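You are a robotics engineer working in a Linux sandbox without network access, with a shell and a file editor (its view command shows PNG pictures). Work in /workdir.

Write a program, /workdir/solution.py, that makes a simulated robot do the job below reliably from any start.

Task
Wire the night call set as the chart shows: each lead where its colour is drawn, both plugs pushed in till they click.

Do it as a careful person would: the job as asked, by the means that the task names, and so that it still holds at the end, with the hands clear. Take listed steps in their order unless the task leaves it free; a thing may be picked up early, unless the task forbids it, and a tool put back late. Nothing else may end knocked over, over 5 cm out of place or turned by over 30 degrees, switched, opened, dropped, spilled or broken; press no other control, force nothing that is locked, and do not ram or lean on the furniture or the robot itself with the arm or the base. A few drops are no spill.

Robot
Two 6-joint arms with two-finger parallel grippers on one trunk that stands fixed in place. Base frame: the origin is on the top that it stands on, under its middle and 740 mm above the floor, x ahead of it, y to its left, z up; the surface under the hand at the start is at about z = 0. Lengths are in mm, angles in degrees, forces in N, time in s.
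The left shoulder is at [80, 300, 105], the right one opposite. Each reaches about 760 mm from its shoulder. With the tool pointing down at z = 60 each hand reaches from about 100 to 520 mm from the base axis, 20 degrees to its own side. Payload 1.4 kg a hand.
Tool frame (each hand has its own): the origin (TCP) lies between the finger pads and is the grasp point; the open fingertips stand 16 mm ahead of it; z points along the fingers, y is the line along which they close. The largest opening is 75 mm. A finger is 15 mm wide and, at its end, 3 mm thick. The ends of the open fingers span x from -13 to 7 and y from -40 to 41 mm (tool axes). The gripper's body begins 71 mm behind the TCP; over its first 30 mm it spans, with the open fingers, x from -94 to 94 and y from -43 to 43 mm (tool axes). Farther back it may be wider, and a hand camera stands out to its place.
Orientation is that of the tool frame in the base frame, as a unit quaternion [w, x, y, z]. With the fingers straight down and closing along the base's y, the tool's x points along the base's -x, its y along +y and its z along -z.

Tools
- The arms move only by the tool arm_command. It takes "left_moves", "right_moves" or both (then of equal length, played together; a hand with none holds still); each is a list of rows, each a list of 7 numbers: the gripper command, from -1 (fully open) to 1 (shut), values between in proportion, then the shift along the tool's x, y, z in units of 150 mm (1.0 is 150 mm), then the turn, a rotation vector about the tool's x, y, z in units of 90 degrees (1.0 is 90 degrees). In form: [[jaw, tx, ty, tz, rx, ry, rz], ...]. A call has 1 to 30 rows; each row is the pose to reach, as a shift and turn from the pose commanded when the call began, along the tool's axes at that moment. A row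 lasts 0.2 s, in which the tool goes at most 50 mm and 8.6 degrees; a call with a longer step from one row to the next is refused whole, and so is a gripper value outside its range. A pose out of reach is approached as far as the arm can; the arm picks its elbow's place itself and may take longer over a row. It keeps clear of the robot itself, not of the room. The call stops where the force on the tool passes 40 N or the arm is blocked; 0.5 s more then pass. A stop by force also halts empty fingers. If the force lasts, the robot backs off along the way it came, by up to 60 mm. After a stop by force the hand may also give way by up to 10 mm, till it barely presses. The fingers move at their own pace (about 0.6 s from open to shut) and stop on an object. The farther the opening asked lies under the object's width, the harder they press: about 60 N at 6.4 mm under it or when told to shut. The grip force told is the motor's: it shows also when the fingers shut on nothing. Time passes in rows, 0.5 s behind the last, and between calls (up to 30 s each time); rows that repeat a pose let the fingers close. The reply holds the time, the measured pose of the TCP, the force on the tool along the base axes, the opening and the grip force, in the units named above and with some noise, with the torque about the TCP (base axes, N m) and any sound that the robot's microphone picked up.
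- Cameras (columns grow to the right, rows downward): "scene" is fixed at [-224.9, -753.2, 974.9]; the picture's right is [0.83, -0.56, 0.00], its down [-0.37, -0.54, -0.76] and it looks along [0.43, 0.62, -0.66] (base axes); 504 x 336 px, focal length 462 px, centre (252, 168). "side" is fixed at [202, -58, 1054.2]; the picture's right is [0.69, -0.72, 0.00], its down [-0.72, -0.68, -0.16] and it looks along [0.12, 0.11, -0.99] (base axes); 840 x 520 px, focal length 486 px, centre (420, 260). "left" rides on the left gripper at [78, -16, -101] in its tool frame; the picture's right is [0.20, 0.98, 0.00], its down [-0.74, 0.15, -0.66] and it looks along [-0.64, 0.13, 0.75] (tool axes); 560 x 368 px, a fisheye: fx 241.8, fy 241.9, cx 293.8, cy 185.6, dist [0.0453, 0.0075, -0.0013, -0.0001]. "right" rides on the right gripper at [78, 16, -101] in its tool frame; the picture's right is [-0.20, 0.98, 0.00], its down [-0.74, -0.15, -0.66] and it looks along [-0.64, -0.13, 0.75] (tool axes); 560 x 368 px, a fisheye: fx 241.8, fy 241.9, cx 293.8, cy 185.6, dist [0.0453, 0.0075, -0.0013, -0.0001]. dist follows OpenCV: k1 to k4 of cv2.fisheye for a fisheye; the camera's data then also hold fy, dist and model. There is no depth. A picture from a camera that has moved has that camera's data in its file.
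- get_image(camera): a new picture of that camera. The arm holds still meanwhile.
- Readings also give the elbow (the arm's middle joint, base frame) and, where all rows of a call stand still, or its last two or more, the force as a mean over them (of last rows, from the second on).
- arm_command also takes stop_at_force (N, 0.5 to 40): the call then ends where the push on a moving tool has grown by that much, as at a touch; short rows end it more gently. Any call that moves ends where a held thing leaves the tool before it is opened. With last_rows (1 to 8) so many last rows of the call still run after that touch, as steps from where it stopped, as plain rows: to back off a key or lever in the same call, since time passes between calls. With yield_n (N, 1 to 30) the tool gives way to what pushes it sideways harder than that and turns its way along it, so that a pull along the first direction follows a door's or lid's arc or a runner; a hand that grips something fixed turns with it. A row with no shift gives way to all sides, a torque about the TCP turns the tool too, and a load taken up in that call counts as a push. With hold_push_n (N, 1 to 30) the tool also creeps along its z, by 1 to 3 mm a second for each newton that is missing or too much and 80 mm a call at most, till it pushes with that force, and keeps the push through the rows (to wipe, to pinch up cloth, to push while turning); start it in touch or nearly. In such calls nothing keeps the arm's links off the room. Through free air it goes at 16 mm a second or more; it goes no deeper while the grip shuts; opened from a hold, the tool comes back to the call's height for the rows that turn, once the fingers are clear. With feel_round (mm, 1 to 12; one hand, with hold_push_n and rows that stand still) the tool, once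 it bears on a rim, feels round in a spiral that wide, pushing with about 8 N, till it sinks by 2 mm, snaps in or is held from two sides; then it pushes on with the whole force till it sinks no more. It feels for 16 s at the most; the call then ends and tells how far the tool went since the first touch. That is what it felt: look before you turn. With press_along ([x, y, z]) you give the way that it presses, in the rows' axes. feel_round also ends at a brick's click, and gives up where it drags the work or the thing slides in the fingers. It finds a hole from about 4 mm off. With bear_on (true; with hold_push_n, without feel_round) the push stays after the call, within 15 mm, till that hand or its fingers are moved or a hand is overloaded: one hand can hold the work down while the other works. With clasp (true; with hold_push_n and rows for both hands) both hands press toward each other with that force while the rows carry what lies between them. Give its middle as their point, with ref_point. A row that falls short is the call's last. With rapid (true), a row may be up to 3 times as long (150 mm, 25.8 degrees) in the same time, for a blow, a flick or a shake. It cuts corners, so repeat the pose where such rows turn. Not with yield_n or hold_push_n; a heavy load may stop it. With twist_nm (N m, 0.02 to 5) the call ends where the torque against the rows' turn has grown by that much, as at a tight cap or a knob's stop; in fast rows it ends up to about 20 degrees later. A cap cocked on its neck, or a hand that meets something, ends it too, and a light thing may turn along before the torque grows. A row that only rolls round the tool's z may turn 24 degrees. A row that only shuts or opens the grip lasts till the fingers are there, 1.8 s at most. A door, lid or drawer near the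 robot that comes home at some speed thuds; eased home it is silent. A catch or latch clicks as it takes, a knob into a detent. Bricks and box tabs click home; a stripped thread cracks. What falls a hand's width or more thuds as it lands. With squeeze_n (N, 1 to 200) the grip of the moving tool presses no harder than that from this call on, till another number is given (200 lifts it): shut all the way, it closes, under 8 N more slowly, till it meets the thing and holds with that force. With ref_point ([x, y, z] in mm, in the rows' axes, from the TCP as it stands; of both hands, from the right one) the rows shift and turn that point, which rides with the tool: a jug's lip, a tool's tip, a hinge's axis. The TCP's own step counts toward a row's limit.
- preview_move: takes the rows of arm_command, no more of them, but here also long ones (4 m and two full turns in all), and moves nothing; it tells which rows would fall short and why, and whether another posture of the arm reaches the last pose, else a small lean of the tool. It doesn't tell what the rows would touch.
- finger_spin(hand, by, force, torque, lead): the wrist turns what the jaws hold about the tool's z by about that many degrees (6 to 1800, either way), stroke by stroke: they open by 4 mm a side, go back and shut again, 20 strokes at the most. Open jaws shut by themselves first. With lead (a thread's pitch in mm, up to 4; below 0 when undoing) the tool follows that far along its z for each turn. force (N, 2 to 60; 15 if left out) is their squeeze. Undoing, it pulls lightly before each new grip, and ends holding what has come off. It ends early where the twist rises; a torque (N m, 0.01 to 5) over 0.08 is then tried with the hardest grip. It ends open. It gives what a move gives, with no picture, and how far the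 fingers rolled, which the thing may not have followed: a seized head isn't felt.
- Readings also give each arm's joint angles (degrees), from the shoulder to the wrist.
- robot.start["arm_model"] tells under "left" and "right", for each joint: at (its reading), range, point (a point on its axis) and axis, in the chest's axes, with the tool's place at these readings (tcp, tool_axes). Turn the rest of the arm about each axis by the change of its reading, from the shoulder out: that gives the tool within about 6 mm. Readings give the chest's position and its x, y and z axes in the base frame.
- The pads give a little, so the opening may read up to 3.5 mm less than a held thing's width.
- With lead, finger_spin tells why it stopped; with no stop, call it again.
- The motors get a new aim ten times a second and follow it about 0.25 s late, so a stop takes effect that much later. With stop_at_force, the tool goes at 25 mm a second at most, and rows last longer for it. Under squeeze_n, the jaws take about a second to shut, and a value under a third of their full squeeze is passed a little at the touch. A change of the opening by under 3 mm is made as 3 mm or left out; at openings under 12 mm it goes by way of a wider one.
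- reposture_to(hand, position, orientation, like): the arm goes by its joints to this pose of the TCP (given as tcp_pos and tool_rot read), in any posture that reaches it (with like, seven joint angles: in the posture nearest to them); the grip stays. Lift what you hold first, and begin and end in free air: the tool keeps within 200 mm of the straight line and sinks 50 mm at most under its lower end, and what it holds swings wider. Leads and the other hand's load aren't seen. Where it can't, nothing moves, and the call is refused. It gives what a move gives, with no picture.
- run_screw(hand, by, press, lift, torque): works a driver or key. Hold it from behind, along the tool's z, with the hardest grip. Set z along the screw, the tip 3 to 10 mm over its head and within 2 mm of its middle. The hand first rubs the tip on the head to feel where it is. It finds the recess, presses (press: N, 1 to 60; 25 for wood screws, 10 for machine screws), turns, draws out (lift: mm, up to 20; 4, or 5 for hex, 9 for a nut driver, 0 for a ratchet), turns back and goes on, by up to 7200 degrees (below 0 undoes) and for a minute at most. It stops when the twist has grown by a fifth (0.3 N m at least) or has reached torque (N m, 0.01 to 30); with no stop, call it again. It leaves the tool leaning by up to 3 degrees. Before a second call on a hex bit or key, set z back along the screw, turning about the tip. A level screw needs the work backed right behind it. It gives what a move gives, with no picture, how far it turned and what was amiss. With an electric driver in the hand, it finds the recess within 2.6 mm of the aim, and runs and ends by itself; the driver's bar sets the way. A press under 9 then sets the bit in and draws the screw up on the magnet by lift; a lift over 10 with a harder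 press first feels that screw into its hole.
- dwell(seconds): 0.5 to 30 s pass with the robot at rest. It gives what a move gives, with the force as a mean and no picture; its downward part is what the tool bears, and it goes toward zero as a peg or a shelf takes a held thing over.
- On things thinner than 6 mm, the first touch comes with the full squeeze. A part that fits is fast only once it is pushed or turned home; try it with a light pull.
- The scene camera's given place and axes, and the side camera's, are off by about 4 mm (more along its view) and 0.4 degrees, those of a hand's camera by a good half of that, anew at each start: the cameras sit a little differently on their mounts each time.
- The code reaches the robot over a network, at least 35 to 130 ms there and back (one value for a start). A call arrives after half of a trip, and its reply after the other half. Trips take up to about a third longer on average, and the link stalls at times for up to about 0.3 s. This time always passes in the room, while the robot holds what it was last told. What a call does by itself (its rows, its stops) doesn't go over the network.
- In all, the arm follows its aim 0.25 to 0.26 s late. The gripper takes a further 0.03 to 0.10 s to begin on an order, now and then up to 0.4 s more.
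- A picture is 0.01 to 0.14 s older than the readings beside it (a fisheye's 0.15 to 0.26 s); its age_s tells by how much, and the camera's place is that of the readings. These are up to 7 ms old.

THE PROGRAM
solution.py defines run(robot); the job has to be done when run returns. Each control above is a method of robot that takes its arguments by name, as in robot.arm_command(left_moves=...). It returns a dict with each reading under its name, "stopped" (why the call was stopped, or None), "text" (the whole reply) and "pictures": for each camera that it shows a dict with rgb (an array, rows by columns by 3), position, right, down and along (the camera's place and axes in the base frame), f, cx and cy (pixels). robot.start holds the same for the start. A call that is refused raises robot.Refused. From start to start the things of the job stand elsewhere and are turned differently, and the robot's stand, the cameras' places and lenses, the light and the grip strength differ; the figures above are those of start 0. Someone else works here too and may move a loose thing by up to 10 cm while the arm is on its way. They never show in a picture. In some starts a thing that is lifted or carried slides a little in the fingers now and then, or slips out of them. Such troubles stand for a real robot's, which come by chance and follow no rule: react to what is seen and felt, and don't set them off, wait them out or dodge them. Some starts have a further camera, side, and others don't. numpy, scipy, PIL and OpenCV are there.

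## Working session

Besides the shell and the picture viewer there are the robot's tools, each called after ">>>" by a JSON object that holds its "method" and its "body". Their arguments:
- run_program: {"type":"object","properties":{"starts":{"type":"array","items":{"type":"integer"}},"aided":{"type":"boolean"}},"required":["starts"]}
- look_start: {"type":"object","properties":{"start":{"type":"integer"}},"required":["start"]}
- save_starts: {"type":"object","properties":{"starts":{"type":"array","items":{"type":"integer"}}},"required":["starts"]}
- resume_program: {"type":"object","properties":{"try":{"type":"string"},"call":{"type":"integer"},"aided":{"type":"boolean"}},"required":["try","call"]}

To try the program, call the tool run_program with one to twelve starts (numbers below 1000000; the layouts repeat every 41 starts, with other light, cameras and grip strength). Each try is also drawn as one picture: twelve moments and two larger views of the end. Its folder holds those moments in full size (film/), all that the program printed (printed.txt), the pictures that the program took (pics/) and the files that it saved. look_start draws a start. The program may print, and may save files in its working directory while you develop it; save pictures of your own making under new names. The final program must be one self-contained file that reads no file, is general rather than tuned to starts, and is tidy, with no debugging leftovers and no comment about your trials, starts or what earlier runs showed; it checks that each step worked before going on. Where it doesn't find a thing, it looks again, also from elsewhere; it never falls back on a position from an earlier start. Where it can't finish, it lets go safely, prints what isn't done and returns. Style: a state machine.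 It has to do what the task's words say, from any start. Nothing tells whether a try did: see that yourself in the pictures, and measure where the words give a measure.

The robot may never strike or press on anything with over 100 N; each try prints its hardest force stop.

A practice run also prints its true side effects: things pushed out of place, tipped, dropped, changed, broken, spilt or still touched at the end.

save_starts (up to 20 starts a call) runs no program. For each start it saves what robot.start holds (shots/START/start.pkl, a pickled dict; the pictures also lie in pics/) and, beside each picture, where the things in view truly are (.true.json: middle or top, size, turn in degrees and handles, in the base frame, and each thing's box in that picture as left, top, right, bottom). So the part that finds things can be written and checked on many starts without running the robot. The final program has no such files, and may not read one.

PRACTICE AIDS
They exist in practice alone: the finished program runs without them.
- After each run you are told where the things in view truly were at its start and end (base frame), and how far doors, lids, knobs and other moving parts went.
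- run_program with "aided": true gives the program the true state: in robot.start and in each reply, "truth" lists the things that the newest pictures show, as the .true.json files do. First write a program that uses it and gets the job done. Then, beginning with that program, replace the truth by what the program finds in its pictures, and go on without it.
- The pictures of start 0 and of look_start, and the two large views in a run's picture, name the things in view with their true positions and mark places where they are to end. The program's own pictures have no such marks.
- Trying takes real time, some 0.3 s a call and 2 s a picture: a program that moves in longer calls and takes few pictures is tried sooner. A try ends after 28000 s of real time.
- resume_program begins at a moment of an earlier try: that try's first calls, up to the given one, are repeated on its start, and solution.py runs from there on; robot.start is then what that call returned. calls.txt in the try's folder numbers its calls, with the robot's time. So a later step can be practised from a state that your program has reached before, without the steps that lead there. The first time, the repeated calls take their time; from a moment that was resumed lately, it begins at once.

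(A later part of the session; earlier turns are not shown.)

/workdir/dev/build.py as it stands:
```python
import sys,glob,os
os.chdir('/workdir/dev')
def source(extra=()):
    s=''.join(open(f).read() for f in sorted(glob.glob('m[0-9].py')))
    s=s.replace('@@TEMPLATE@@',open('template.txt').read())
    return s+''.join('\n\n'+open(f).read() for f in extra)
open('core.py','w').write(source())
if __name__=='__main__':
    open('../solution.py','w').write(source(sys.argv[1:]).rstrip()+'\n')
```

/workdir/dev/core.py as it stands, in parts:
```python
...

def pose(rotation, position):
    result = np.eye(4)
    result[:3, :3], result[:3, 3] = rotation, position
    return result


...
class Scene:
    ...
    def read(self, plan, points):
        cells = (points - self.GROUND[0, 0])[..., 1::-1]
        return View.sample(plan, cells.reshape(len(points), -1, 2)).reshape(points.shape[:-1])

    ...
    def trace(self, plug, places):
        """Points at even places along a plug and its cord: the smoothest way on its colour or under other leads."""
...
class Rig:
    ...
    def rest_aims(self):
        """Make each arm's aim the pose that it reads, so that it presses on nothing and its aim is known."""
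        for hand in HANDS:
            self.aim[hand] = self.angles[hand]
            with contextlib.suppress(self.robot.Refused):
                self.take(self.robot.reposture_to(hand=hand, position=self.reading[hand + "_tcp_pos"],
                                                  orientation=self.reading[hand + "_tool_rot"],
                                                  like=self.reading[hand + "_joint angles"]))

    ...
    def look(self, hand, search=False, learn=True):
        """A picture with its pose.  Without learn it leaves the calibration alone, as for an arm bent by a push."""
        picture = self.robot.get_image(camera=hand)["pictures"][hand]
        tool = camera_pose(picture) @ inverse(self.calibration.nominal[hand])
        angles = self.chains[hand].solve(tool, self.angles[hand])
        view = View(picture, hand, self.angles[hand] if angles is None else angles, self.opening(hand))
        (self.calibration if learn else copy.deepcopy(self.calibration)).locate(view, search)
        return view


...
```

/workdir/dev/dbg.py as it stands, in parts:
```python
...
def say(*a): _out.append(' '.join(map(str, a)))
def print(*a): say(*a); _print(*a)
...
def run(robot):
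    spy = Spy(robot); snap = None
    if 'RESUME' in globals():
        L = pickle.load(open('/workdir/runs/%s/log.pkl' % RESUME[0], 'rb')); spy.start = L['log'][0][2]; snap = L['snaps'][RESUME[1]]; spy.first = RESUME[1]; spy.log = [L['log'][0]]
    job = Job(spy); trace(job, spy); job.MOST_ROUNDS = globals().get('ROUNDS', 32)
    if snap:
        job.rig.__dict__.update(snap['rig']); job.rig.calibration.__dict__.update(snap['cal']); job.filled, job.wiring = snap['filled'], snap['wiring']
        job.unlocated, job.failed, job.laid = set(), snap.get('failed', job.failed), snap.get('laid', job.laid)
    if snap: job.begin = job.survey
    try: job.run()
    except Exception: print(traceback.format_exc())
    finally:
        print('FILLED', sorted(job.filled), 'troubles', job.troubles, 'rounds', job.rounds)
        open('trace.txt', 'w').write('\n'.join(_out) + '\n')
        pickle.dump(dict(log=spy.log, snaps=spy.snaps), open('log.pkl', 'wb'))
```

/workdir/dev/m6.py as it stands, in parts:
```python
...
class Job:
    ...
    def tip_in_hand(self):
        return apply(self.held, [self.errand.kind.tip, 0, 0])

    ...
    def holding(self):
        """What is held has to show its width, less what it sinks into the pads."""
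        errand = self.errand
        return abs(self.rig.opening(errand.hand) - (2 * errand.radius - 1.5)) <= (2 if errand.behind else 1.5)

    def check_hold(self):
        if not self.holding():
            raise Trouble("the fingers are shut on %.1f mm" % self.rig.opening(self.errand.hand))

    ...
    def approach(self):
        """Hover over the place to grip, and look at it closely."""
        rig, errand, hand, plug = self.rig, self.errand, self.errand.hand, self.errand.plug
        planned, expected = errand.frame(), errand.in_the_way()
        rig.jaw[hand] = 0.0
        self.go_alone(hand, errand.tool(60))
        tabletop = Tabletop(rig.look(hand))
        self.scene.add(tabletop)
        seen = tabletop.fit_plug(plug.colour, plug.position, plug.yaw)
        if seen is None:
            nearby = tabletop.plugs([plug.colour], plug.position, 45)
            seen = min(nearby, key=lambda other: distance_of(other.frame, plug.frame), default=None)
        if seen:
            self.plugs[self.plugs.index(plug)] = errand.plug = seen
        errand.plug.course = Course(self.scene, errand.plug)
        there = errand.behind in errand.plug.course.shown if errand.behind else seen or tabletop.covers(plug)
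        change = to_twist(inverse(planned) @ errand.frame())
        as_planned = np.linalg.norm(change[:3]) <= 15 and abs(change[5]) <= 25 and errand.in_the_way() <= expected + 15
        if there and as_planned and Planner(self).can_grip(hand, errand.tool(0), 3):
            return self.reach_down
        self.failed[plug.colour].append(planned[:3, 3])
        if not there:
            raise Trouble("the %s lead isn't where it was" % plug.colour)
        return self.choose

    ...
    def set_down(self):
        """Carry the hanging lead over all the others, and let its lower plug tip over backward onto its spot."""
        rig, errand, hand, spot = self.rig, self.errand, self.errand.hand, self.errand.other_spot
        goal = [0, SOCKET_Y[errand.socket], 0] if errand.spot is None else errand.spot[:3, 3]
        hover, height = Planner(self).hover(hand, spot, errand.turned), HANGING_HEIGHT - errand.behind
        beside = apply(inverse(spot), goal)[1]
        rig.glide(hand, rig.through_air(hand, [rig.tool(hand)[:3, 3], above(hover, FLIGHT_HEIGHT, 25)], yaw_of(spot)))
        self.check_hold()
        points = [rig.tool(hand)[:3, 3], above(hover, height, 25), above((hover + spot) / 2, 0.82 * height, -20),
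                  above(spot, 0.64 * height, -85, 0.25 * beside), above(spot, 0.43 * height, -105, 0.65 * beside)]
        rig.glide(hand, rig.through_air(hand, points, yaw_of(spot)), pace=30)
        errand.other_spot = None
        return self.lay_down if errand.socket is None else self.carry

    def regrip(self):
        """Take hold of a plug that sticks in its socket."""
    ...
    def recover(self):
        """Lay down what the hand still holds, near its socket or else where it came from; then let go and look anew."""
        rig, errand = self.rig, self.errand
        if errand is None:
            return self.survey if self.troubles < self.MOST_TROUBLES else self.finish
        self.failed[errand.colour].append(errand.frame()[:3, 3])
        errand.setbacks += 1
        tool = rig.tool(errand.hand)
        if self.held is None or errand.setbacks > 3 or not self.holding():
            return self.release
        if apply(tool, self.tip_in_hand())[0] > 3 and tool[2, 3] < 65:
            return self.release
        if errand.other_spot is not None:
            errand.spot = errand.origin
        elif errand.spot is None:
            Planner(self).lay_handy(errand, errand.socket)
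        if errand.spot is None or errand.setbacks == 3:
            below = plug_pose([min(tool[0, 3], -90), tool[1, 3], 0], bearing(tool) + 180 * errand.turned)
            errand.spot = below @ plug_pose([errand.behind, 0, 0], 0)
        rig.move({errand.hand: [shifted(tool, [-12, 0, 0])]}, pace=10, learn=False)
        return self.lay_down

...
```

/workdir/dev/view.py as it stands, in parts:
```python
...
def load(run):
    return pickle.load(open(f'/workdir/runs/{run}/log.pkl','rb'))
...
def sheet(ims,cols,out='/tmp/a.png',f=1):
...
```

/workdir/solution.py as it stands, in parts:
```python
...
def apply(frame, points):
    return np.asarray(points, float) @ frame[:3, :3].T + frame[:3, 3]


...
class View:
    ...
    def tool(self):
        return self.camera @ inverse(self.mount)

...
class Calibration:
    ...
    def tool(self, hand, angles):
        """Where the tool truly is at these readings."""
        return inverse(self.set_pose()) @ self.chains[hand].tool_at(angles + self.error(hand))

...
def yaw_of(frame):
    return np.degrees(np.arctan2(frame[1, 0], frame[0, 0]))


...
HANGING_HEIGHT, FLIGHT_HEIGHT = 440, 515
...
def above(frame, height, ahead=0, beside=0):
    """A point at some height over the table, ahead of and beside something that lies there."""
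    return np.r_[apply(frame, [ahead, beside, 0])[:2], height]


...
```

View /tmp/a.png

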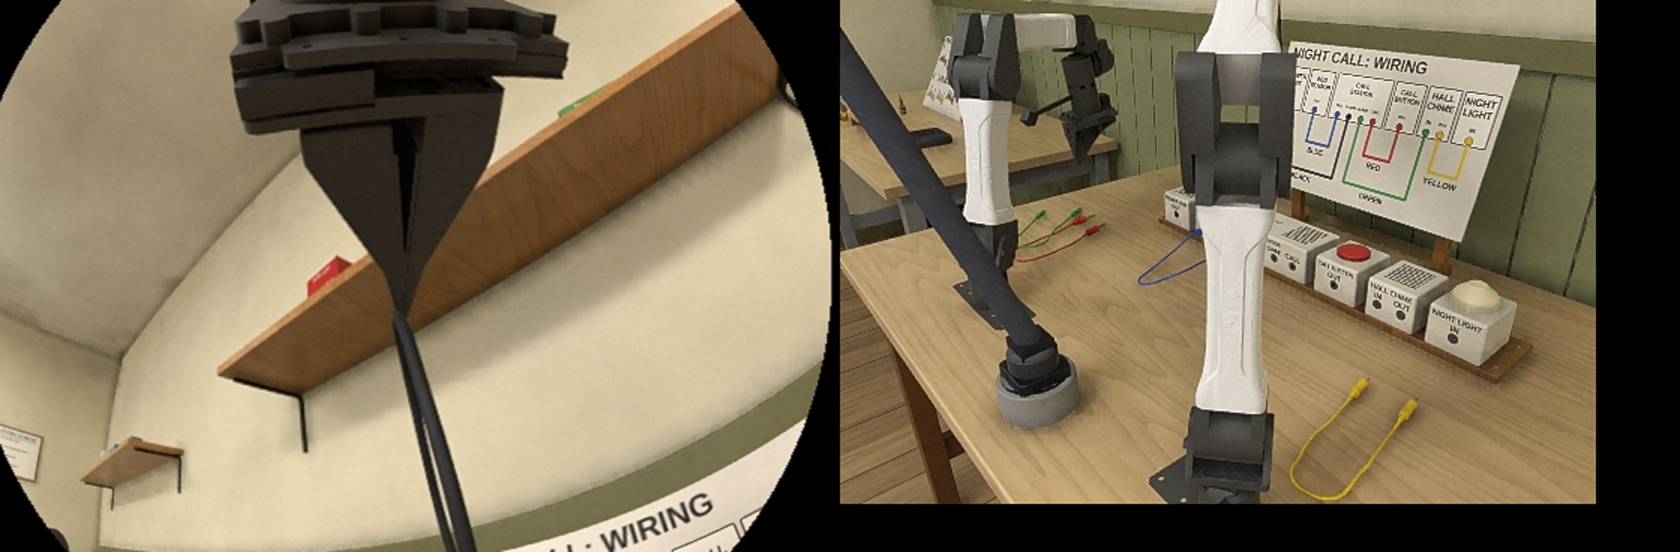

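```bash
cd /workdir; python3 - <<'E'
import glob,re,os,pickle
for f in sorted(glob.glob('runs/*/trace.txt')):
    cur=None; L=open(f).read().splitlines()
    for i,l in enumerate(L):
        m=re.search(r'choose: (\w+) (\w+)\(.* behind (\d+) turned (\d)',l)
        if m: cur=m.groups()
        if ' grip:' in l and cur and int(cur[2])>0:
            nxt=L[i+1][:70] if i+1<len(L) else ''
            print(f[5:-10],cur,l[:110],'|',nxt, os.path.exists(f[:-9]+'log.pkl'))
E
grep -c "shut on 0.0" runs/*/printed.txt | grep -v ":0"
```

```text
014_start1 ('right', 'green', '66', '0') #210 t254 cpu0.1 grip:  | trouble in grip: the fingers are shut on 0.0 mm False
014_start1 ('right', 'green', '66', '0') trouble in grip: the fingers are shut on 0.0 mm | #214 t254 cpu0.0 recover:  False
014_start1 ('right', 'green', '90', '0') #225 t273 cpu0.2 grip: held [-0.3  0.  -3.4  0.   0.1  0. ] w 0.8 sag [-0.1  0.3 -0.2 -0.2 -0.2 -0.2] | #230 t279 cpu0.0 lay_down:  False
014_start1 ('left', 'green', '34', '0') #243 t296 cpu0.2 grip: held [ 0.8  0.  -3.7  0.   0.1  0. ] w 1.3 sag [ 0.  -0.1  0.1 -0.4  0.   0. ] | #248 t300 cpu0.0 lay_down:  False
014_start1 ('right', 'blue', '146', '0') #467 t554 cpu0.2 grip: held [-1.7  0.  -4.6  0.  -0.1  0. ] w 2.1 sag [-0.1  0.2 -0.2 -0.1 -0.2 -0. ] | #473 t561 cpu0.1 lay_down:  False
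014_start1 ('left', 'blue', '42', '0') #554 t660 cpu0.2 grip: held [ 0.9  0.  -4.6  0.   0.4  0. ] w 2.1 sag [-0.6 -0.3 -1.1  1.3 -0.5 -0.9] | #560 t666 cpu0.0 lay_down:  False
014_start1 ('left', 'blue', '42', '0') #573 t686 cpu0.2 grip: held [-3.   0.  -4.5  0.   0.2  0. ] w 2.1 sag [-0.9  0.1 -1.4  1.5 -0.9 -0.8] | trouble in grip: the left hand is held back False
014_start1 ('left', 'blue', '42', '0') trouble in grip: the left hand is held back | #580 t686 cpu0.0 recover:  False
014_start1 ('left', 'blue', '58', '0') #591 t706 cpu0.2 grip: held [-0.7  0.  -4.5  0.  -0.1  0. ] w 2.1 sag [-0.2 -0.1 -0.3  0.3 -0.  -0.1] | trouble in grip: the left hand is held back False
014_start1 ('left', 'blue', '58', '0') trouble in grip: the left hand is held back | #598 t706 cpu0.0 recover:  False
014_start1 ('left', 'blue', '66', '0') #611 t729 cpu0.2 grip: held [ 0.4  0.  -4.9  0.   0.1  0. ] w 2.1 sag [-0.1 -0.2 -0.2  0.2 -0.   0.1] | trouble in grip: the left hand is held back False
014_start1 ('left', 'blue', '66', '0') trouble in grip: the left hand is held back | FILLED [0, 2, 3, 4, 5, 6, 7, 8, 9] troubles 6 rounds 23 False
014_start2 ('left', 'red', '34', '0') #159 t195 cpu0.2 grip: held [-0.5  0.  -5.4  0.   0.1  0. ] w 1.4 sag [-0.   0.2 -0.4  0.3  0.3 -0.1] | #165 t200 cpu0.0 lay_down:  False
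014_start3 ('right', 'red', '114', '0') #307 t376 cpu0.1 grip:  | trouble in grip: the fingers are shut on 0.0 mm False
014_start3 ('right', 'red', '114', '0') trouble in grip: the fingers are shut on 0.0 mm | #311 t376 cpu0.0 recover:  False
014_start3 ('left', 'green', '42', '0') #324 t401 cpu0.1 grip: held [-2.   0.  -2.8  0.   0.2  0. ] w 1.1 sag [-0.2  0.  -0.2  0.1 -0.2 -0.2] | #329 t406 cpu0.0 lay_down:  False
014_start3 ('right', 'red', '66', '0') #377 t480 cpu0.2 grip: held [-1.8  0.  -5.6  0.   0.3  0. ] w 2.9 sag [-0.4 -0.1 -0.8  0.5 -0.7 -0.2] | #383 t485 cpu0.0 lay_down:  False
014_start3 ('right', 'red', '34', '0') #398 t512 cpu0.2 grip: held [-2.7  0.  -6.3  0.   0.8  0. ] w 1.2 sag [-0.3 -0.2 -0.4  0.1 -0.6 -0.1] | #404 t516 cpu0.0 lay_down:  False
014_start3 ('right', 'green', '82', '0') #455 t580 cpu0.1 grip:  | trouble in grip: the fingers are shut on 0.0 mm False
014_start3 ('right', 'green', '82', '0') trouble in grip: the fingers are shut on 0.0 mm | #459 t580 cpu0.0 recover:  False
014_start3 ('right', 'green', '90', '0') #470 t603 cpu0.2 grip: held [-1.4  0.  -4.4  0.   0.1  0. ] w 1.3 sag [-0.2 -0.3 -0.7  0.3 -0.6 -0.2] | #476 t608 cpu0.0 lay_down:  False
014_start3 ('left', 'green', '34', '0') #489 t626 cpu0.2 grip: held [ 0.1  0.  -4.1  0.   0.3  0. ] w 1.0 sag [ 0.1 -0.2  0.3 -0.2  0.2  0.1] | #494 t630 cpu0.0 lay_down:  False
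014_start3 ('left', 'green', '34', '0') #507 t647 cpu0.2 grip: held [-0.   0.  -4.1  0.  -0.1  0. ] w 1.6 sag [ 0.1 -0.   0.2 -0.   0.2  0.1] | #512 t652 cpu0.0 lay_down:  False
018_start16 ('right', 'red', '42', '0') #171 t222 cpu0.2 grip: held [-1.3  0.  -6.7  0.   0.   0. ] w 1.0 roll None sag [-0.2  0.6 -0.7  0.2 -0.1 -0.2 | #173 t225 cpu0.0 draw_out:  False
018_start16 ('left', 'green', '130', '0') #311 t398 cpu0.1 grip: held [-1.2  0.  -5.1  0.   0.3  0. ] w 2.1 roll None sag [-0.   0.1 -0.1 -0.1  0.  -0.1 | #313 t401 cpu0.0 draw_out:  False
018_start16 ('left', 'black', '114', '0') #628 t788 cpu0.1 grip: held [ 1.1  0.  -5.1  0.  -0.   0. ] w 1.8 roll None sag [-0.  -0.1  0.1  0.  -0.   0.  | #630 t792 cpu0.0 draw_out:  False
018_start17 ('right', 'black', '106', '0') #532 t658 cpu0.1 grip: held [-0.3  0.  -4.8  0.   0.4  0. ] w 1.0 roll None sag [ 0.  -0.3 -0.   0.1  0.   0.1 | #534 t662 cpu0.0 draw_out:  False
018_start17 ('left', 'blue', '50', '0') #693 t870 cpu0.1 grip: held [-1.7  0.  -6.5  0.   0.3  0. ] w 2.9 roll None sag [-0.1  0.3 -0.3  0.2 -0.4 -0.1 | #695 t875 cpu0.0 draw_out:  False
021_start13 ('left', 'red', '74', '0') #245 t310 cpu0.1 grip: held [-0.5  0.  -7.   0.   0.4  0. ] w 1.3 roll None sag [-0.2 -0.1  0.1 -0.2  0.1 -0.  | #247 t310 cpu0.0 draw_out:  False
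021_start13 ('left', 'black', '82', '0') #636 t816 cpu0.2 grip: held [-0.5  0.  -4.5  0.   0.1  0. ] w 1.7 roll None sag [-0.2 -0.2  0.2 -0.1 -0.2 -0.2 | #638 t816 cpu0.0 draw_out:  False
021_start16 ('right', 'green', '66', '0') #72 t98 cpu0.1 grip: held [-0.1  0.  -5.8  0.   0.   0. ] w 2.4 roll None sag [ 0.   0.3 -0.3  0.   0.1  0.2] | #74 t101 cpu0.0 draw_out:  False
021_start16 ('left', 'black', '90', '0') #180 t238 cpu0.1 grip: held [ 0.4  0.  -5.7  0.   0.4  0. ] w 1.4 roll None sag [-0.   0.5 -0.7 -0.3  0.3  0.2 | #182 t242 cpu0.0 draw_out:  False
021_start16 ('left', 'blue', '34', '0') #218 t287 cpu0.1 grip: held [ 4.2  0.  -7.7  0.  -0.7  0. ] w 1.8 roll None sag [-0.1  0.4 -0.8  0.1  0.4  0.3 | #220 t290 cpu0.0 draw_out:  False
021_start16 ('left', 'blue', '58', '0') #391 t505 cpu0.1 grip: held [ 0.9  0.  -6.5  0.  -0.1  0. ] w 2.1 roll None sag [ 0.3  0.3 -0.4 -0.8  0.2  0.4 | #393 t509 cpu0.0 draw_out:  False
021_start16 ('left', 'black', '106', '1') #580 t753 cpu0.1 grip: held [ -0.6   0.   -5.    0.4   0.  180. ] w 1.8 roll None sag [ 0.5  0.2 -0.4 -0.4  0. | #582 t753 cpu0.0 draw_out:  False
021_start17 ('left', 'green', '98', '0') #396 t504 cpu0.1 grip: held [-0.1  0.  -4.7  0.   0.4  0. ] w 0.0 roll None sag [ 0.2 -0.1  0.2 -0.5  0.1  0.1 | #398 t506 cpu0.0 draw_out:  False
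021_start17 ('right', 'green', '66', '0') #497 t626 cpu0.2 grip: held [-1.7  0.  -4.8  0.   0.5  0. ] w 0.0 roll None sag [ 0.   0.   0.1 -0.2 -0.1  0.1 | #499 t629 cpu0.0 draw_out:  False
021_start17 ('right', 'green', '50', '0') #527 t667 cpu0.2 grip: held [-0.4  0.  -5.   0.   0.2  0. ] w 2.2 roll None sag [-0.1  0.1  0.  -0.  -0.1  0.2 | #529 t670 cpu0.0 draw_out:  False
021_start17 ('right', 'green', '98', '0') #665 t842 cpu0.2 grip: held [ 1.6  0.  -5.   0.  -0.1  0. ] w 2.6 roll None sag [-0.  -0.2  0.1 -0.  -0.   0.  | #667 t848 cpu0.0 draw_out:  False
021_start2 ('right', 'yellow', '66', '0') #452 t581 cpu0.1 grip: held [ 0.2  0.  -6.   0.   0.1  0. ] w 0.0 roll None sag [ 0.2 -0.2  0.2 -0.4 -0.1  0.2 | #454 t584 cpu0.0 draw_out:  False
021_start5 ('left', 'green', '42', '0') #426 t522 cpu0.1 grip: held [ 1.   0.  -4.7  0.  -0.1  0. ] w 2.3 roll None sag [-0.2 -0.  -0.1  0.   0.1 -0.  | #428 t525 cpu0.0 draw_out:  False
021_start5 ('right', 'green', '58', '0') #456 t562 cpu0.1 grip: held [-0.   0.  -5.7  0.   0.1  0. ] w 1.1 roll None sag [-0.  -0.4 -0.3  0.  -0.1 -0.1 | #458 t562 cpu0.0 draw_out:  False
021_start5 ('left', 'red', '42', '0') #527 t650 cpu0.2 grip: held [ 1.   0.  -5.3  0.  -0.1  0. ] w 1.5 roll None sag [-0.1 -0.1  0.  -0.2 -0.2 -0.2 | #529 t654 cpu0.0 draw_out:  False
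021_start5 ('right', 'red', '90', '0') #604 t743 cpu0.2 grip: held [-1.2  0.  -7.   0.   0.5  0. ] w 2.7 roll None sag [ 0.1  0.2  0.1 -0.4 -0.1 -0.1 | #606 t747 cpu0.0 draw_out:  False
021_start8 ('right', 'green', '34', '0') #309 t381 cpu0.1 grip: held [-0.3  0.  -5.6  0.   0.3  0. ] w 2.4 roll None sag [-0.   0.4 -0.1 -0.  -0.1 -0.1 | #311 t384 cpu0.0 draw_out:  False
021_start8 ('right', 'red', '66', '0') #506 t609 cpu0.1 grip: held [-1.1  0.  -7.1  0.   0.4  0. ] w 1.4 roll None sag [-0.   0.3 -0.2  0.  -0.1 -0.  | #508 t613 cpu0.0 draw_out:  False
023_start8 ('left', 'black', '66', '0') #206 t290 cpu0.1 grip: held [-0.3  0.  -4.9  0.  -0.   0. ] w 2.4 roll None sag [-0.1  0.  -0.3  0.3 -0.2 -0.2 | #208 t301 cpu0.1 lift:  False
023_start8 ('left', 'black', '74', '0') #466 t654 cpu0.1 grip: held [-0.3  0.  -5.3  0.   0.2  0. ] w 0.0 roll None sag [ 0.1 -0.1 -0.1  0.   0.1 -0.1 | #468 t657 cpu0.0 lift:  False
023_start8 ('left', 'black', '146', '1') #498 t697 cpu0.1 grip: held [  0.1   0.   -5.    0.5   0.  180. ] w 1.2 roll None sag [ 0.  -0.1 -0.3  0.3 -0. | #500 t700 cpu0.0 lift:  False
025_start10 ('left', 'blue', '34', '0') #103 t168 cpu0.1 grip: held [-0.2  0.  -7.3  0.   0.1  0. ] w 2.6 roll None sag [-0.1  0.1  0.  -0.2  0.1 -0.1 | #105 t181 cpu0.2 lift:  False
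028_start24 ('right', 'black', '90', '0') #234 t344 cpu0.0 grip: held [-1.   0.  -5.   0.   0.1  0. ] w 1.6 roll None sag [-0.1  0.4 -0.4  0.3 -0.1  0.  | #236 t358 cpu0.2 lift:  False
029_start2003 ('left', 'black', '34', '1') #404 t558 cpu0.0 grip:  | trouble in grip: the fingers are shut on 10.8 mm False
029_start2003 ('left', 'black', '34', '1') trouble in grip: the fingers are shut on 10.8 mm | #405 t558 cpu0.0 recover:  False
029_start2003 ('left', 'black', '34', '1') #437 t602 cpu0.0 grip:  | trouble in grip: the fingers are shut on 10.6 mm False
029_start2003 ('left', 'black', '34', '1') trouble in grip: the fingers are shut on 10.6 mm | #438 t602 cpu0.0 recover:  False
029_start5010 ('right', 'green', '74', '1') #263 t360 cpu0.0 grip:  | trouble in grip: the fingers are shut on 0.0 mm False
029_start5010 ('right', 'green', '74', '1') trouble in grip: the fingers are shut on 0.0 mm | #264 t360 cpu0.0 recover:  False
029_start5010 ('left', 'green', '42', '0') #287 t396 cpu0.1 grip: held [ 1.7  0.  -5.6  0.  -0.2  0. ] w 2.4 roll None sag [-0.2 -0.1  0.1  0.  -0.2 -0.1 | #289 t408 cpu0.1 lift:  False
029_start5010 ('right', 'green', '34', '0') #456 t615 cpu0.1 grip: held [-0.3  0.  -4.8  0.   0.3  0. ] w 1.6 roll None sag [-0.   0.  -0.5  0.3  0.1 -0.  | #458 t627 cpu0.1 lift:  False
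029_start777 ('right', 'red', '98', '0') #97 t142 cpu0.0 grip:  | trouble in grip: the fingers are shut on 0.0 mm False
029_start777 ('right', 'red', '98', '0') trouble in grip: the fingers are shut on 0.0 mm | #98 t142 cpu0.0 recover:  False
029_start777 ('left', 'red', '34', '0') #121 t175 cpu0.1 grip: held [-0.1  0.  -6.4  0.   0.1  0. ] w 1.6 roll None sag [-0.1 -0.1  0.  -0.4 -0.2 -0.1 | #123 t187 cpu0.1 lift:  False
030_start25 ('right', 'red', '146', '0') #781 t1033 cpu0.1 grip: held [ 0.   0.  -6.8  0.   0.2  0. ] w 2.0 roll None sag [-0.2  0.  -0.2  0.1  0.1 -0. | #783 t1036 cpu0.0 lift:  False
030_start25 ('left', 'green', '98', '0') #877 t1150 cpu0.0 grip:  | trouble in grip: the fingers are shut on 0.0 mm False
030_start25 ('left', 'green', '98', '0') trouble in grip: the fingers are shut on 0.0 mm | #878 t1150 cpu0.0 recover:  False
030_start25 ('left', 'green', '146', '0') #910 t1191 cpu0.1 grip: held [-4.4  0.  -3.7  0.  -0.   0. ] w 0.9 roll None sag [-0.4  0.  -0.8  0.5 -0.7 -0. | #912 t1200 cpu0.1 lift:  False
031_start45 ('right', 'blue', '114', '0') #405 t563 cpu0.1 grip: held [ 0.4  0.  -6.7  0.   0.1  0. ] w 0.7 roll None sag [-0.   0.1  0.   0.   0.1 -0.  | #407 t566 cpu0.0 lift:  False
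031_start53 ('right', 'yellow', '138', '1') #782 t1123 cpu0.2 grip: held [ -0.7   0.   -6.5   0.5   0.  180. ] w 2.0 roll None sag [-0.2  0.4  0.1 -0.3 -0 | #784 t1135 cpu0.2 lift:  False
038_start4100 ('left', 'black', '106', '0') #25 t406 cpu0.1 grip: held [-0.2  0.  -4.8  0.   0.4  0. ] w 1.0 roll None sag [-0.1 -0.1 -0.3  0.2 -0.2 -0. ] | #27 t408 cpu0.0 lift:  False
038_start4100 ('left', 'black', '122', '0') #58 t452 cpu0.1 grip: held [ 0.9  0.  -4.6  0.  -0.1  0. ] w 1.5 roll None sag [ 0.3 -0.1 -0.2  0.   0.   0.2] | #60 t455 cpu0.0 lift:  False
038_start4100 ('left', 'black', '130', '0') #95 t500 cpu0.1 grip: held [-0.   0.  -4.6  0.   0.2  0. ] w 1.2 roll None sag [-0.2  0.2 -0.2 -0.1 -0.1  0.1] | #97 t503 cpu0.0 lift:  False
runs/010_start0/printed.txt:3
runs/014_start1/printed.txt:1
runs/014_start3/printed.txt:2
runs/018_start16/printed.txt:1
runs/018_start17/printed.txt:1
runs/029_start29/printed.txt:1
runs/029_start5010/printed.txt:1
runs/029_start777/printed.txt:1
runs/030_start25/printed.txt:1
runs/039_start999973/printed.txt:1
```

```bash
cd /workdir; cat > dev/inc.py <<'E'
import glob,json,os,sys,cv2,view
def index(run):
    run='/workdir/runs/'+run
    calls=[l.split() for l in open(run+'/calls.txt')]
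    imgs=sorted((f for f in glob.glob(run+'/pics/*.png') if not os.path.basename(f).startswith('000_')),key=lambda f:int(os.path.basename(f).split('_')[0]))
    gi=[c for c in calls if c[3]=='get_image']
    return calls,{int(c[0]):f for c,f in zip(gi,imgs)}
def pos(f): return [round(v) for v in json.load(open(f[:-4]+'.json'))['position']]
if __name__=='__main__':
    calls,I=index(sys.argv[1])
    if len(sys.argv)==2:
        line=''
        for c in calls:
            n=int(c[0])
            if c[3]=='reposture_to': line+=' [R%d]'%n
            elif n in I:
                p=pos(I[n])
                if p[2]<190: line+=' %d%s%s'%(n,'L' if 'left' in I[n] else 'R',str(tuple(p)).replace(' ',''))
                elif line: print(c[1],line); line=''
        print(line)
    else:
        ims=[]
        for n in map(int,sys.argv[2:]):
            im=cv2.imread(I[n])[::-1,::-1].copy(); cv2.putText(im,str(n),(5,20),0,0.6,(0,255,255),2); ims.append(im)
        view.sheet(ims,3)
E
cd dev; python3 inc.py 039_start8211; echo; python3 inc.py 039_start50028
```

```text
5.7  [R1] [R2]
74.9  21R(209,133,124) 25R(210,139,59) 27R(211,139,59)
137.8  60L(291,152,113) 64L(294,152,56) 66L(294,151,56)
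197.7  100L(241,388,116) 104L(241,391,56) 106L(242,391,55)
258.5  139L(216,366,114) 143L(217,368,56) 145L(217,368,56)
340.8  178L(237,-123,120) 182L(238,-123,58) 184L(239,-123,58) 198L(276,262,143) 201L(301,262,93) 204L(298,274,92) 206L(295,271,91) 208L(296,271,91)
404.2  235L(237,205,114) 239L(239,206,55) 241L(239,205,55) 246L(278,169,142) 249L(302,168,92) 252L(298,181,92) 254L(296,180,90)
475.9  283L(257,88,114) 287L(257,90,56) 289L(258,90,56) 303L(299,368,142) 306L(320,367,95) 309L(315,377,88)
540.5  333L(259,247,114) 337L(262,247,55) 339L(262,247,55) 344L(299,144,143) 347L(322,144,95) 350L(318,134,100) 352L(320,138,100) 354L(320,136,100) 356L(318,134,100)
619.6  383R(250,-333,113) 387R(253,-334,56) 389R(254,-335,56) 403R(275,-87,140) 406R(300,-86,90) 409R(292,-69,86) 411R(292,-70,89) 413R(291,-70,88)
672.6  440R(221,-17,116) 444R(224,-17,57) 446R(224,-17,57) 451R(274,33,142) 454R(298,33,92) 457R(292,21,91)
728.8  483R(188,-144,114) 487R(188,-150,56) 489R(189,-149,56)
805.1  522L(220,501,115) 526L(222,503,56) 528L(222,503,56) 542L(295,102,144) 545L(318,102,94) 548L(310,87,93) 550L(313,88,95)
859.8  575L(236,0,116) 579L(240,-2,58) 581L(240,-2,57) 587L(297,-138,148) 590L(320,-136,98) 593L(312,-125,95)
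939.3  618R(246,-293,114) 622R(250,-288,56) [R624] [R625] 627R(251,-290,56) 641R(292,-271,139) 644R(314,-271,92) 647R(310,-285,91) 649R(309,-282,93) 651R(309,-282,91) 653R(309,-283,92)
997.9  679R(246,-220,114) 683R(246,-214,57) 685R(246,-214,57) 690R(292,-186,141) 693R(314,-186,93) 696R(311,-192,94) 698R(309,-191,95) 700R(308,-192,93)


5.3  [R1] [R2]
70.0  21L(188,243,116) 25L(192,246,57) 27L(193,246,56)
102.4  60L(104,-41,117) 64L(107,-42,66)
132.8  83L(105,-38,121) 87L(106,-43,66)
206.1  106L(110,27,118) 110L(114,25,61) 112L(114,24,60) 125L(225,322,134) 128L(248,323,85) 131L(245,328,84) 133L(243,328,84)
262.4  160L(190,275,113) 164L(192,274,55) 166L(193,274,54) 171L(219,225,138) 174L(246,227,84) 177L(241,241,84)
323.1  205L(250,517,115) 209L(248,522,56) 211L(248,523,56)
353.8  244L(255,250,114) 248L(259,249,56)
429.3  267L(254,248,114) 271L(260,250,57) 273L(261,249,56) 286L(247,205,137) 289L(266,206,90) 292L(259,200,91) 294L(260,198,92) 296L(257,197,91) 298L(259,199,91)
484.0  323L(138,432,115) 327L(133,423,58) 329L(133,423,58) 334L(240,431,131) 337L(265,430,85) 340L(255,431,67) 342L(255,432,67) 344L(254,433,66)
537.7  368R(157,-158,113) 372R(158,-158,54) 374R(159,-158,54)
593.4  407R(219,-49,111) 411R(220,-41,56) 413R(220,-40,55)
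671.3  446L(164,622,117) 450L(170,629,62) 452L(170,631,61) 466L(219,124,140) 469L(250,119,92) 472L(245,96,90)
732.8  502L(189,58,117) 506L(194,60,58) 508L(193,59,58) 513L(216,-2,144) 516L(242,-1,93) 519L(237,12,93) 521L(236,11,94) 523L(236,12,92)
804.6  553R(162,-214,114) 557R(165,-215,56) 559R(165,-215,55) 573R(244,139,137) 576R(272,136,91) 579R(266,125,93) 581R(265,126,90) 583R(266,125,94)
863.2  608L(236,18,119) 612L(238,16,59) 614L(238,16,59) 619L(234,-83,149) 622L(259,-84,97) 625L(252,-73,97) 627L(252,-72,96) 629L(252,-70,95) 631L(252,-72,96)
933.4  656R(169,-374,116) 660R(168,-375,57) 662R(168,-375,57) 676R(246,-215,139) 679R(270,-214,89) 682R(265,-228,89) 684R(264,-226,90)
984.5  709R(196,-155,114) 713R(200,-155,56) 715R(201,-155,56) 720R(250,-131,138) 723R(273,-131,90) 726R(266,-144,89) 728R(267,-142,88)
```

```bash
cd /workdir/dev; python3 inc.py 039_start8211 618 622 627; cp /tmp/a.png /tmp/b.png; python3 inc.py 039_start50028 60 64 87 110 248 271; python3 -c "
import cv2,numpy as np
cv2.imwrite('/tmp/a.png',np.vstack([cv2.imread('/tmp/b.png'),cv2.imread('/tmp/a.png')]))"
```

```text
(no output)
```

View /tmp/a.png

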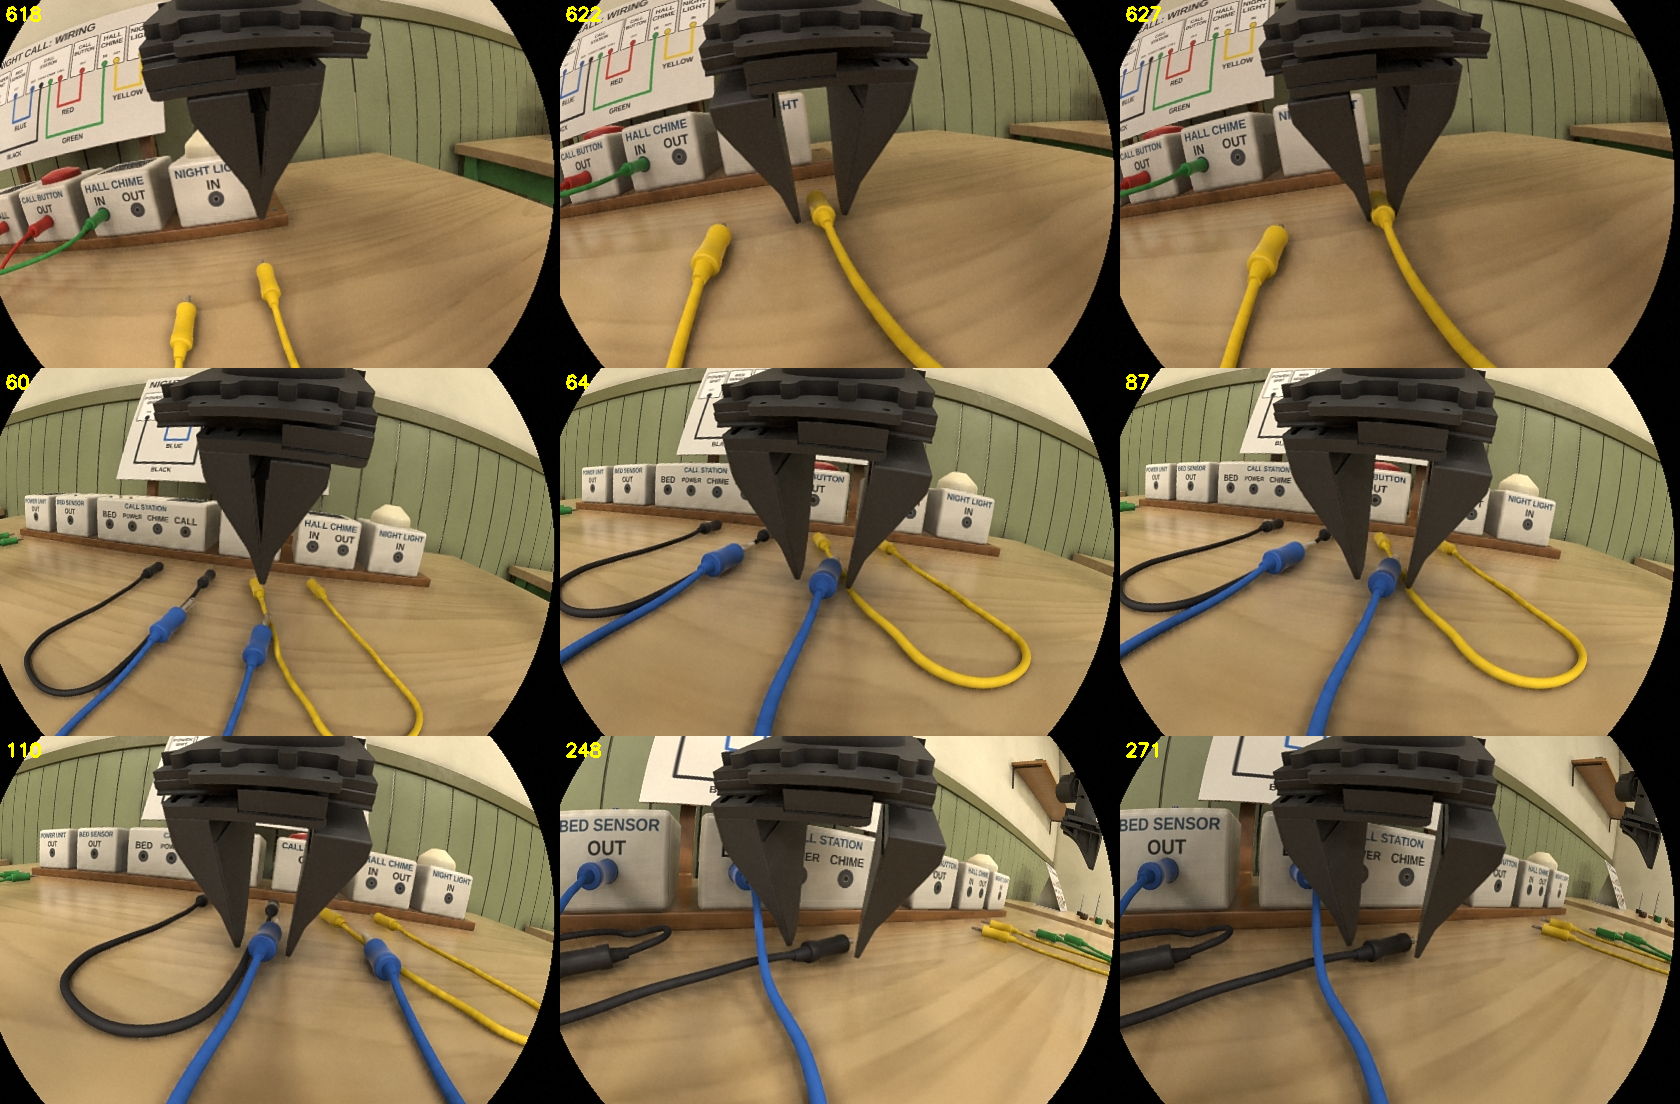

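```bash
cd /workdir/dev; grep -ln "def recover" m*.py; grep -ln "def set_down" m*.py; python3 - <<'E'
import re
p='m6.py'; s=open(p).read()
old='''        """Lay down what the hand still holds, near its socket or else where it came from; then let go and look anew."""
'''
new='''        """Lay down what the hand may hold, near its socket or else where it came from; then let go and look anew.

        A cord at the very tips of the fingers doesn't show in their opening, so even fingers that seem empty come down.
        """
'''
assert old in s; s=s.replace(old,new)
old='''        if self.held is None or errand.setbacks > 3 or not self.holding():
            return self.release
        if apply(tool, self.tip_in_hand())[0] > 3 and tool[2, 3] < 65:
            return self.release
'''
new='''        if self.held is None or errand.setbacks > 3:
            return self.release
        if tool[2, 3] < 65 and (apply(tool, self.tip_in_hand())[0] > 3 or not self.holding()):
            return self.release
'''
assert old in s; s=s.replace(old,new)
old='''above(hover, FLIGHT_HEIGHT, 25)], yaw_of(spot)))
        self.check_hold()
'''
new='''above(hover, FLIGHT_HEIGHT, 25)], yaw_of(spot)))
'''
assert old in s; s=s.replace(old,new)
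old='''        errand.other_spot = None
        return self.lay_down if errand.socket is None else self.carry
'''
new='''        errand.other_spot = None
        self.check_hold()
        return self.lay_down if errand.socket is None else self.carry
'''
assert s.count(old)==1; s=s.replace(old,new)
old='''"the %s lead isn't where it was"'''
assert old in s; s=s.replace(old,'''"the %s lead isn't seen where it was"''')
open(p,'w').write(s)
E
python3 build.py; diff ../solution.py old/v37/solution.py; awk 'length>120' ../solution.py; cat inj3.py r45.py; ls inj*
```

```text
m6.py
m6.py
1703c1703
<             raise Trouble("the %s lead isn't seen where it was" % plug.colour)
---
>             raise Trouble("the %s lead isn't where it was" % plug.colour)
1749a1750
>         self.check_hold()
1754d1754
<         self.check_hold()
1902,1905c1902
<         """Lay down what the hand may hold, near its socket or else where it came from; then let go and look anew.
< 
<         A cord at the very tips of the fingers doesn't show in their opening, so even fingers that seem empty come down.
<         """
---
>         """Lay down what the hand still holds, near its socket or else where it came from; then let go and look anew."""
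1912c1909
<         if self.held is None or errand.setbacks > 3:
---
>         if self.held is None or errand.setbacks > 3 or not self.holding():
1914c1911
<         if tool[2, 3] < 65 and (apply(tool, self.tip_in_hand())[0] > 3 or not self.holding()):
---
>         if apply(tool, self.tip_in_hand())[0] > 3 and tool[2, 3] < 65:
_trace0 = trace
def trace(job, spy):
    rng = np.random.default_rng(int(np.asarray(spy.start['pictures']['left']['rgb']).sum()))
    rig, send0, press0, count = job.rig, job.rig.send, job.press, [0, 0]
    def press():
        if rng.random() < 0.25 and count[1] < 3:
            count[1] += 1
            say('!! INJECTED half'); job.lean(job.tip(job.rig.tool(job.errand.hand))[0] - 3, 0, rows=3); return job.release
        return press0()
    job.press = press
    _trace0(job, spy)
    def send(aims, rest=0):
        if spy.state in ('carry', 'inspect', 'align') and job.held is not None and count[0] < 3 and rng.random() < dict(carry=0.05, inspect=0.04, align=0.02)[spy.state]:
            count[0] += 1; hand = job.errand.hand
            send0({h: list(path[:max(1, int(len(path) * rng.random()))]) for h, path in aims.items()})
            for opening in (24.0, 0.0):
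                rig.jaw[hand] = opening; send0({hand: [rig.aim[hand]]}, 1)
            rig.rest_aims()
            raise Trouble('INJECTED drop at %s' % rig.tool(hand)[:3, 3])
        return send0(aims, rest)
    rig.send = send
ROUNDS = 45
inj.py
inj2.py
inj3.py
inj4.py
```

```bash
cd /workdir/dev; for f in inj.py inj2.py inj4.py; do echo "== $f"; cat $f; done; df -h /workdir | tail -1; du -sh ../runs
```

```text
== inj.py
_trace0 = trace
def trace(job, spy):
    _trace0(job, spy)
    rng = np.random.default_rng(int(np.asarray(spy.start['pictures']['left']['rgb']).sum()) + globals().get('SEED', 0))
    rig, send0, count = job.rig, job.rig.send, [0]
    def send(aims, rest=0):
        if spy.state in ('lift', 'set_down', 'carry') and job.held is not None and count[0] < 4 and rng.random() < globals().get('P', 0.04) * max(1, max(map(len, aims.values())) / 8):
            count[0] += 1; hand = job.errand.hand
            send0({h: list(path[:max(1, int(len(path) * rng.random()))]) for h, path in aims.items()})
            for opening in (30.0, 0.0):
                rig.jaw[hand] = opening; send0({hand: [rig.aim[hand]]}, 1)
            rig.rest_aims()
            raise Trouble('INJECTED drop at %s' % rig.tool(hand)[:3, 3])
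        return send0(aims, rest)
    rig.send = send
== inj2.py
_trace0 = trace
def trace(job, spy):
    press0, n = job.press, [0]
    def press():
        n[0] += 1
        what = PLAN.get(n[0])
        if what == 'half':
            say('!! INJECTED half'); job.lean(job.tip(job.rig.tool(job.errand.hand))[0] - 3, 0, rows=3); return job.release
        if what == 'deaf':
            say('!! INJECTED deaf'); take0 = job.rig.take
            def take(r): take0(r); job.rig.clicked = False
            job.rig.take = take; job.rig.clicked = False
            try: return press0()
            finally: del job.rig.take
        return press0()
    job.press = press
    _trace0(job, spy)
== inj4.py
_trace2 = trace
def trace(job, spy):
    _trace2(job, spy); rig = job.rig; lays = [0]; cost0, haul0 = Planner.grip_cost, rig.haul
    def grip_cost(self, errand):
        return cost0(self, errand) + 500 * (errand.colour == 'black' and errand.behind < 70 and lays[0] < 7) + 1000 * (errand.colour != 'black' and lays[0] < 7)
    Planner.grip_cost = grip_cost
    def haul(hand, goals, pace=30):
        if spy.state == 'lay_down':
            lays[0] += 1
            if lays[0] in (1, 3, 4, 5):
                haul0(hand, goals[:1], pace); raise Trouble('INJECTED setback')
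        return haul0(hand, goals, pace)
    rig.haul = haul
ROUNDS = 7
/dev/vda        252G  5.8G   76G   8% /
3.2G	../runs
```

```bash
cd /workdir/dev; cat > inj5.py <<'E'
_trace0 = trace
def trace(job, spy):
    _trace0(job, spy)
    rng = np.random.default_rng(int(np.asarray(spy.start['pictures']['left']['rgb']).sum()))
    rig, send0, opening0, count, fooled = job.rig, job.rig.send, job.rig.opening, [0, 0], [None]
    def send(aims, rest=0):
        if spy.state in ('lift', 'set_down', 'carry') and job.held is not None and fooled[0] is not job.errand:
            p = dict(lift=0.035, set_down=0.1, carry=0.03)[spy.state]
            if count[0] < 2 and rng.random() < p:
                count[0] += 1; fooled[0] = job.errand; say('!! INJECTED false zero in', spy.state)
            elif count[1] < 2 and rng.random() < 0.7 * p:
                count[1] += 1; hand = job.errand.hand; path = list(aims[hand]); cut = max(1, int((len(path) - 1) * rng.random()))
                send0({hand: path[:cut]})
                for opening in (26.0, 0.0):
                    rig.jaw[hand] = opening; send0({hand: [rig.aim[hand]]}, 1)
                say('!! INJECTED slip in', spy.state, rig.tool(hand)[:3, 3]); fooled[0] = job.errand
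                return send0({hand: path[cut:] or path[-1:]}, rest)
        return send0(aims, rest)
    rig.send = send
    holding0 = job.holding
    job.holding = lambda: holding0() and fooled[0] is not job.errand
ROUNDS = 45
E
python3 build.py dbg.py inj5.py; python3 -c "
for l in (1,4,7,9,14,18,21,27): print(41*(300+l)+l, end=' ')"
```

```text
12342 12468 12594 12678 12888 13056 13182 13434 
```

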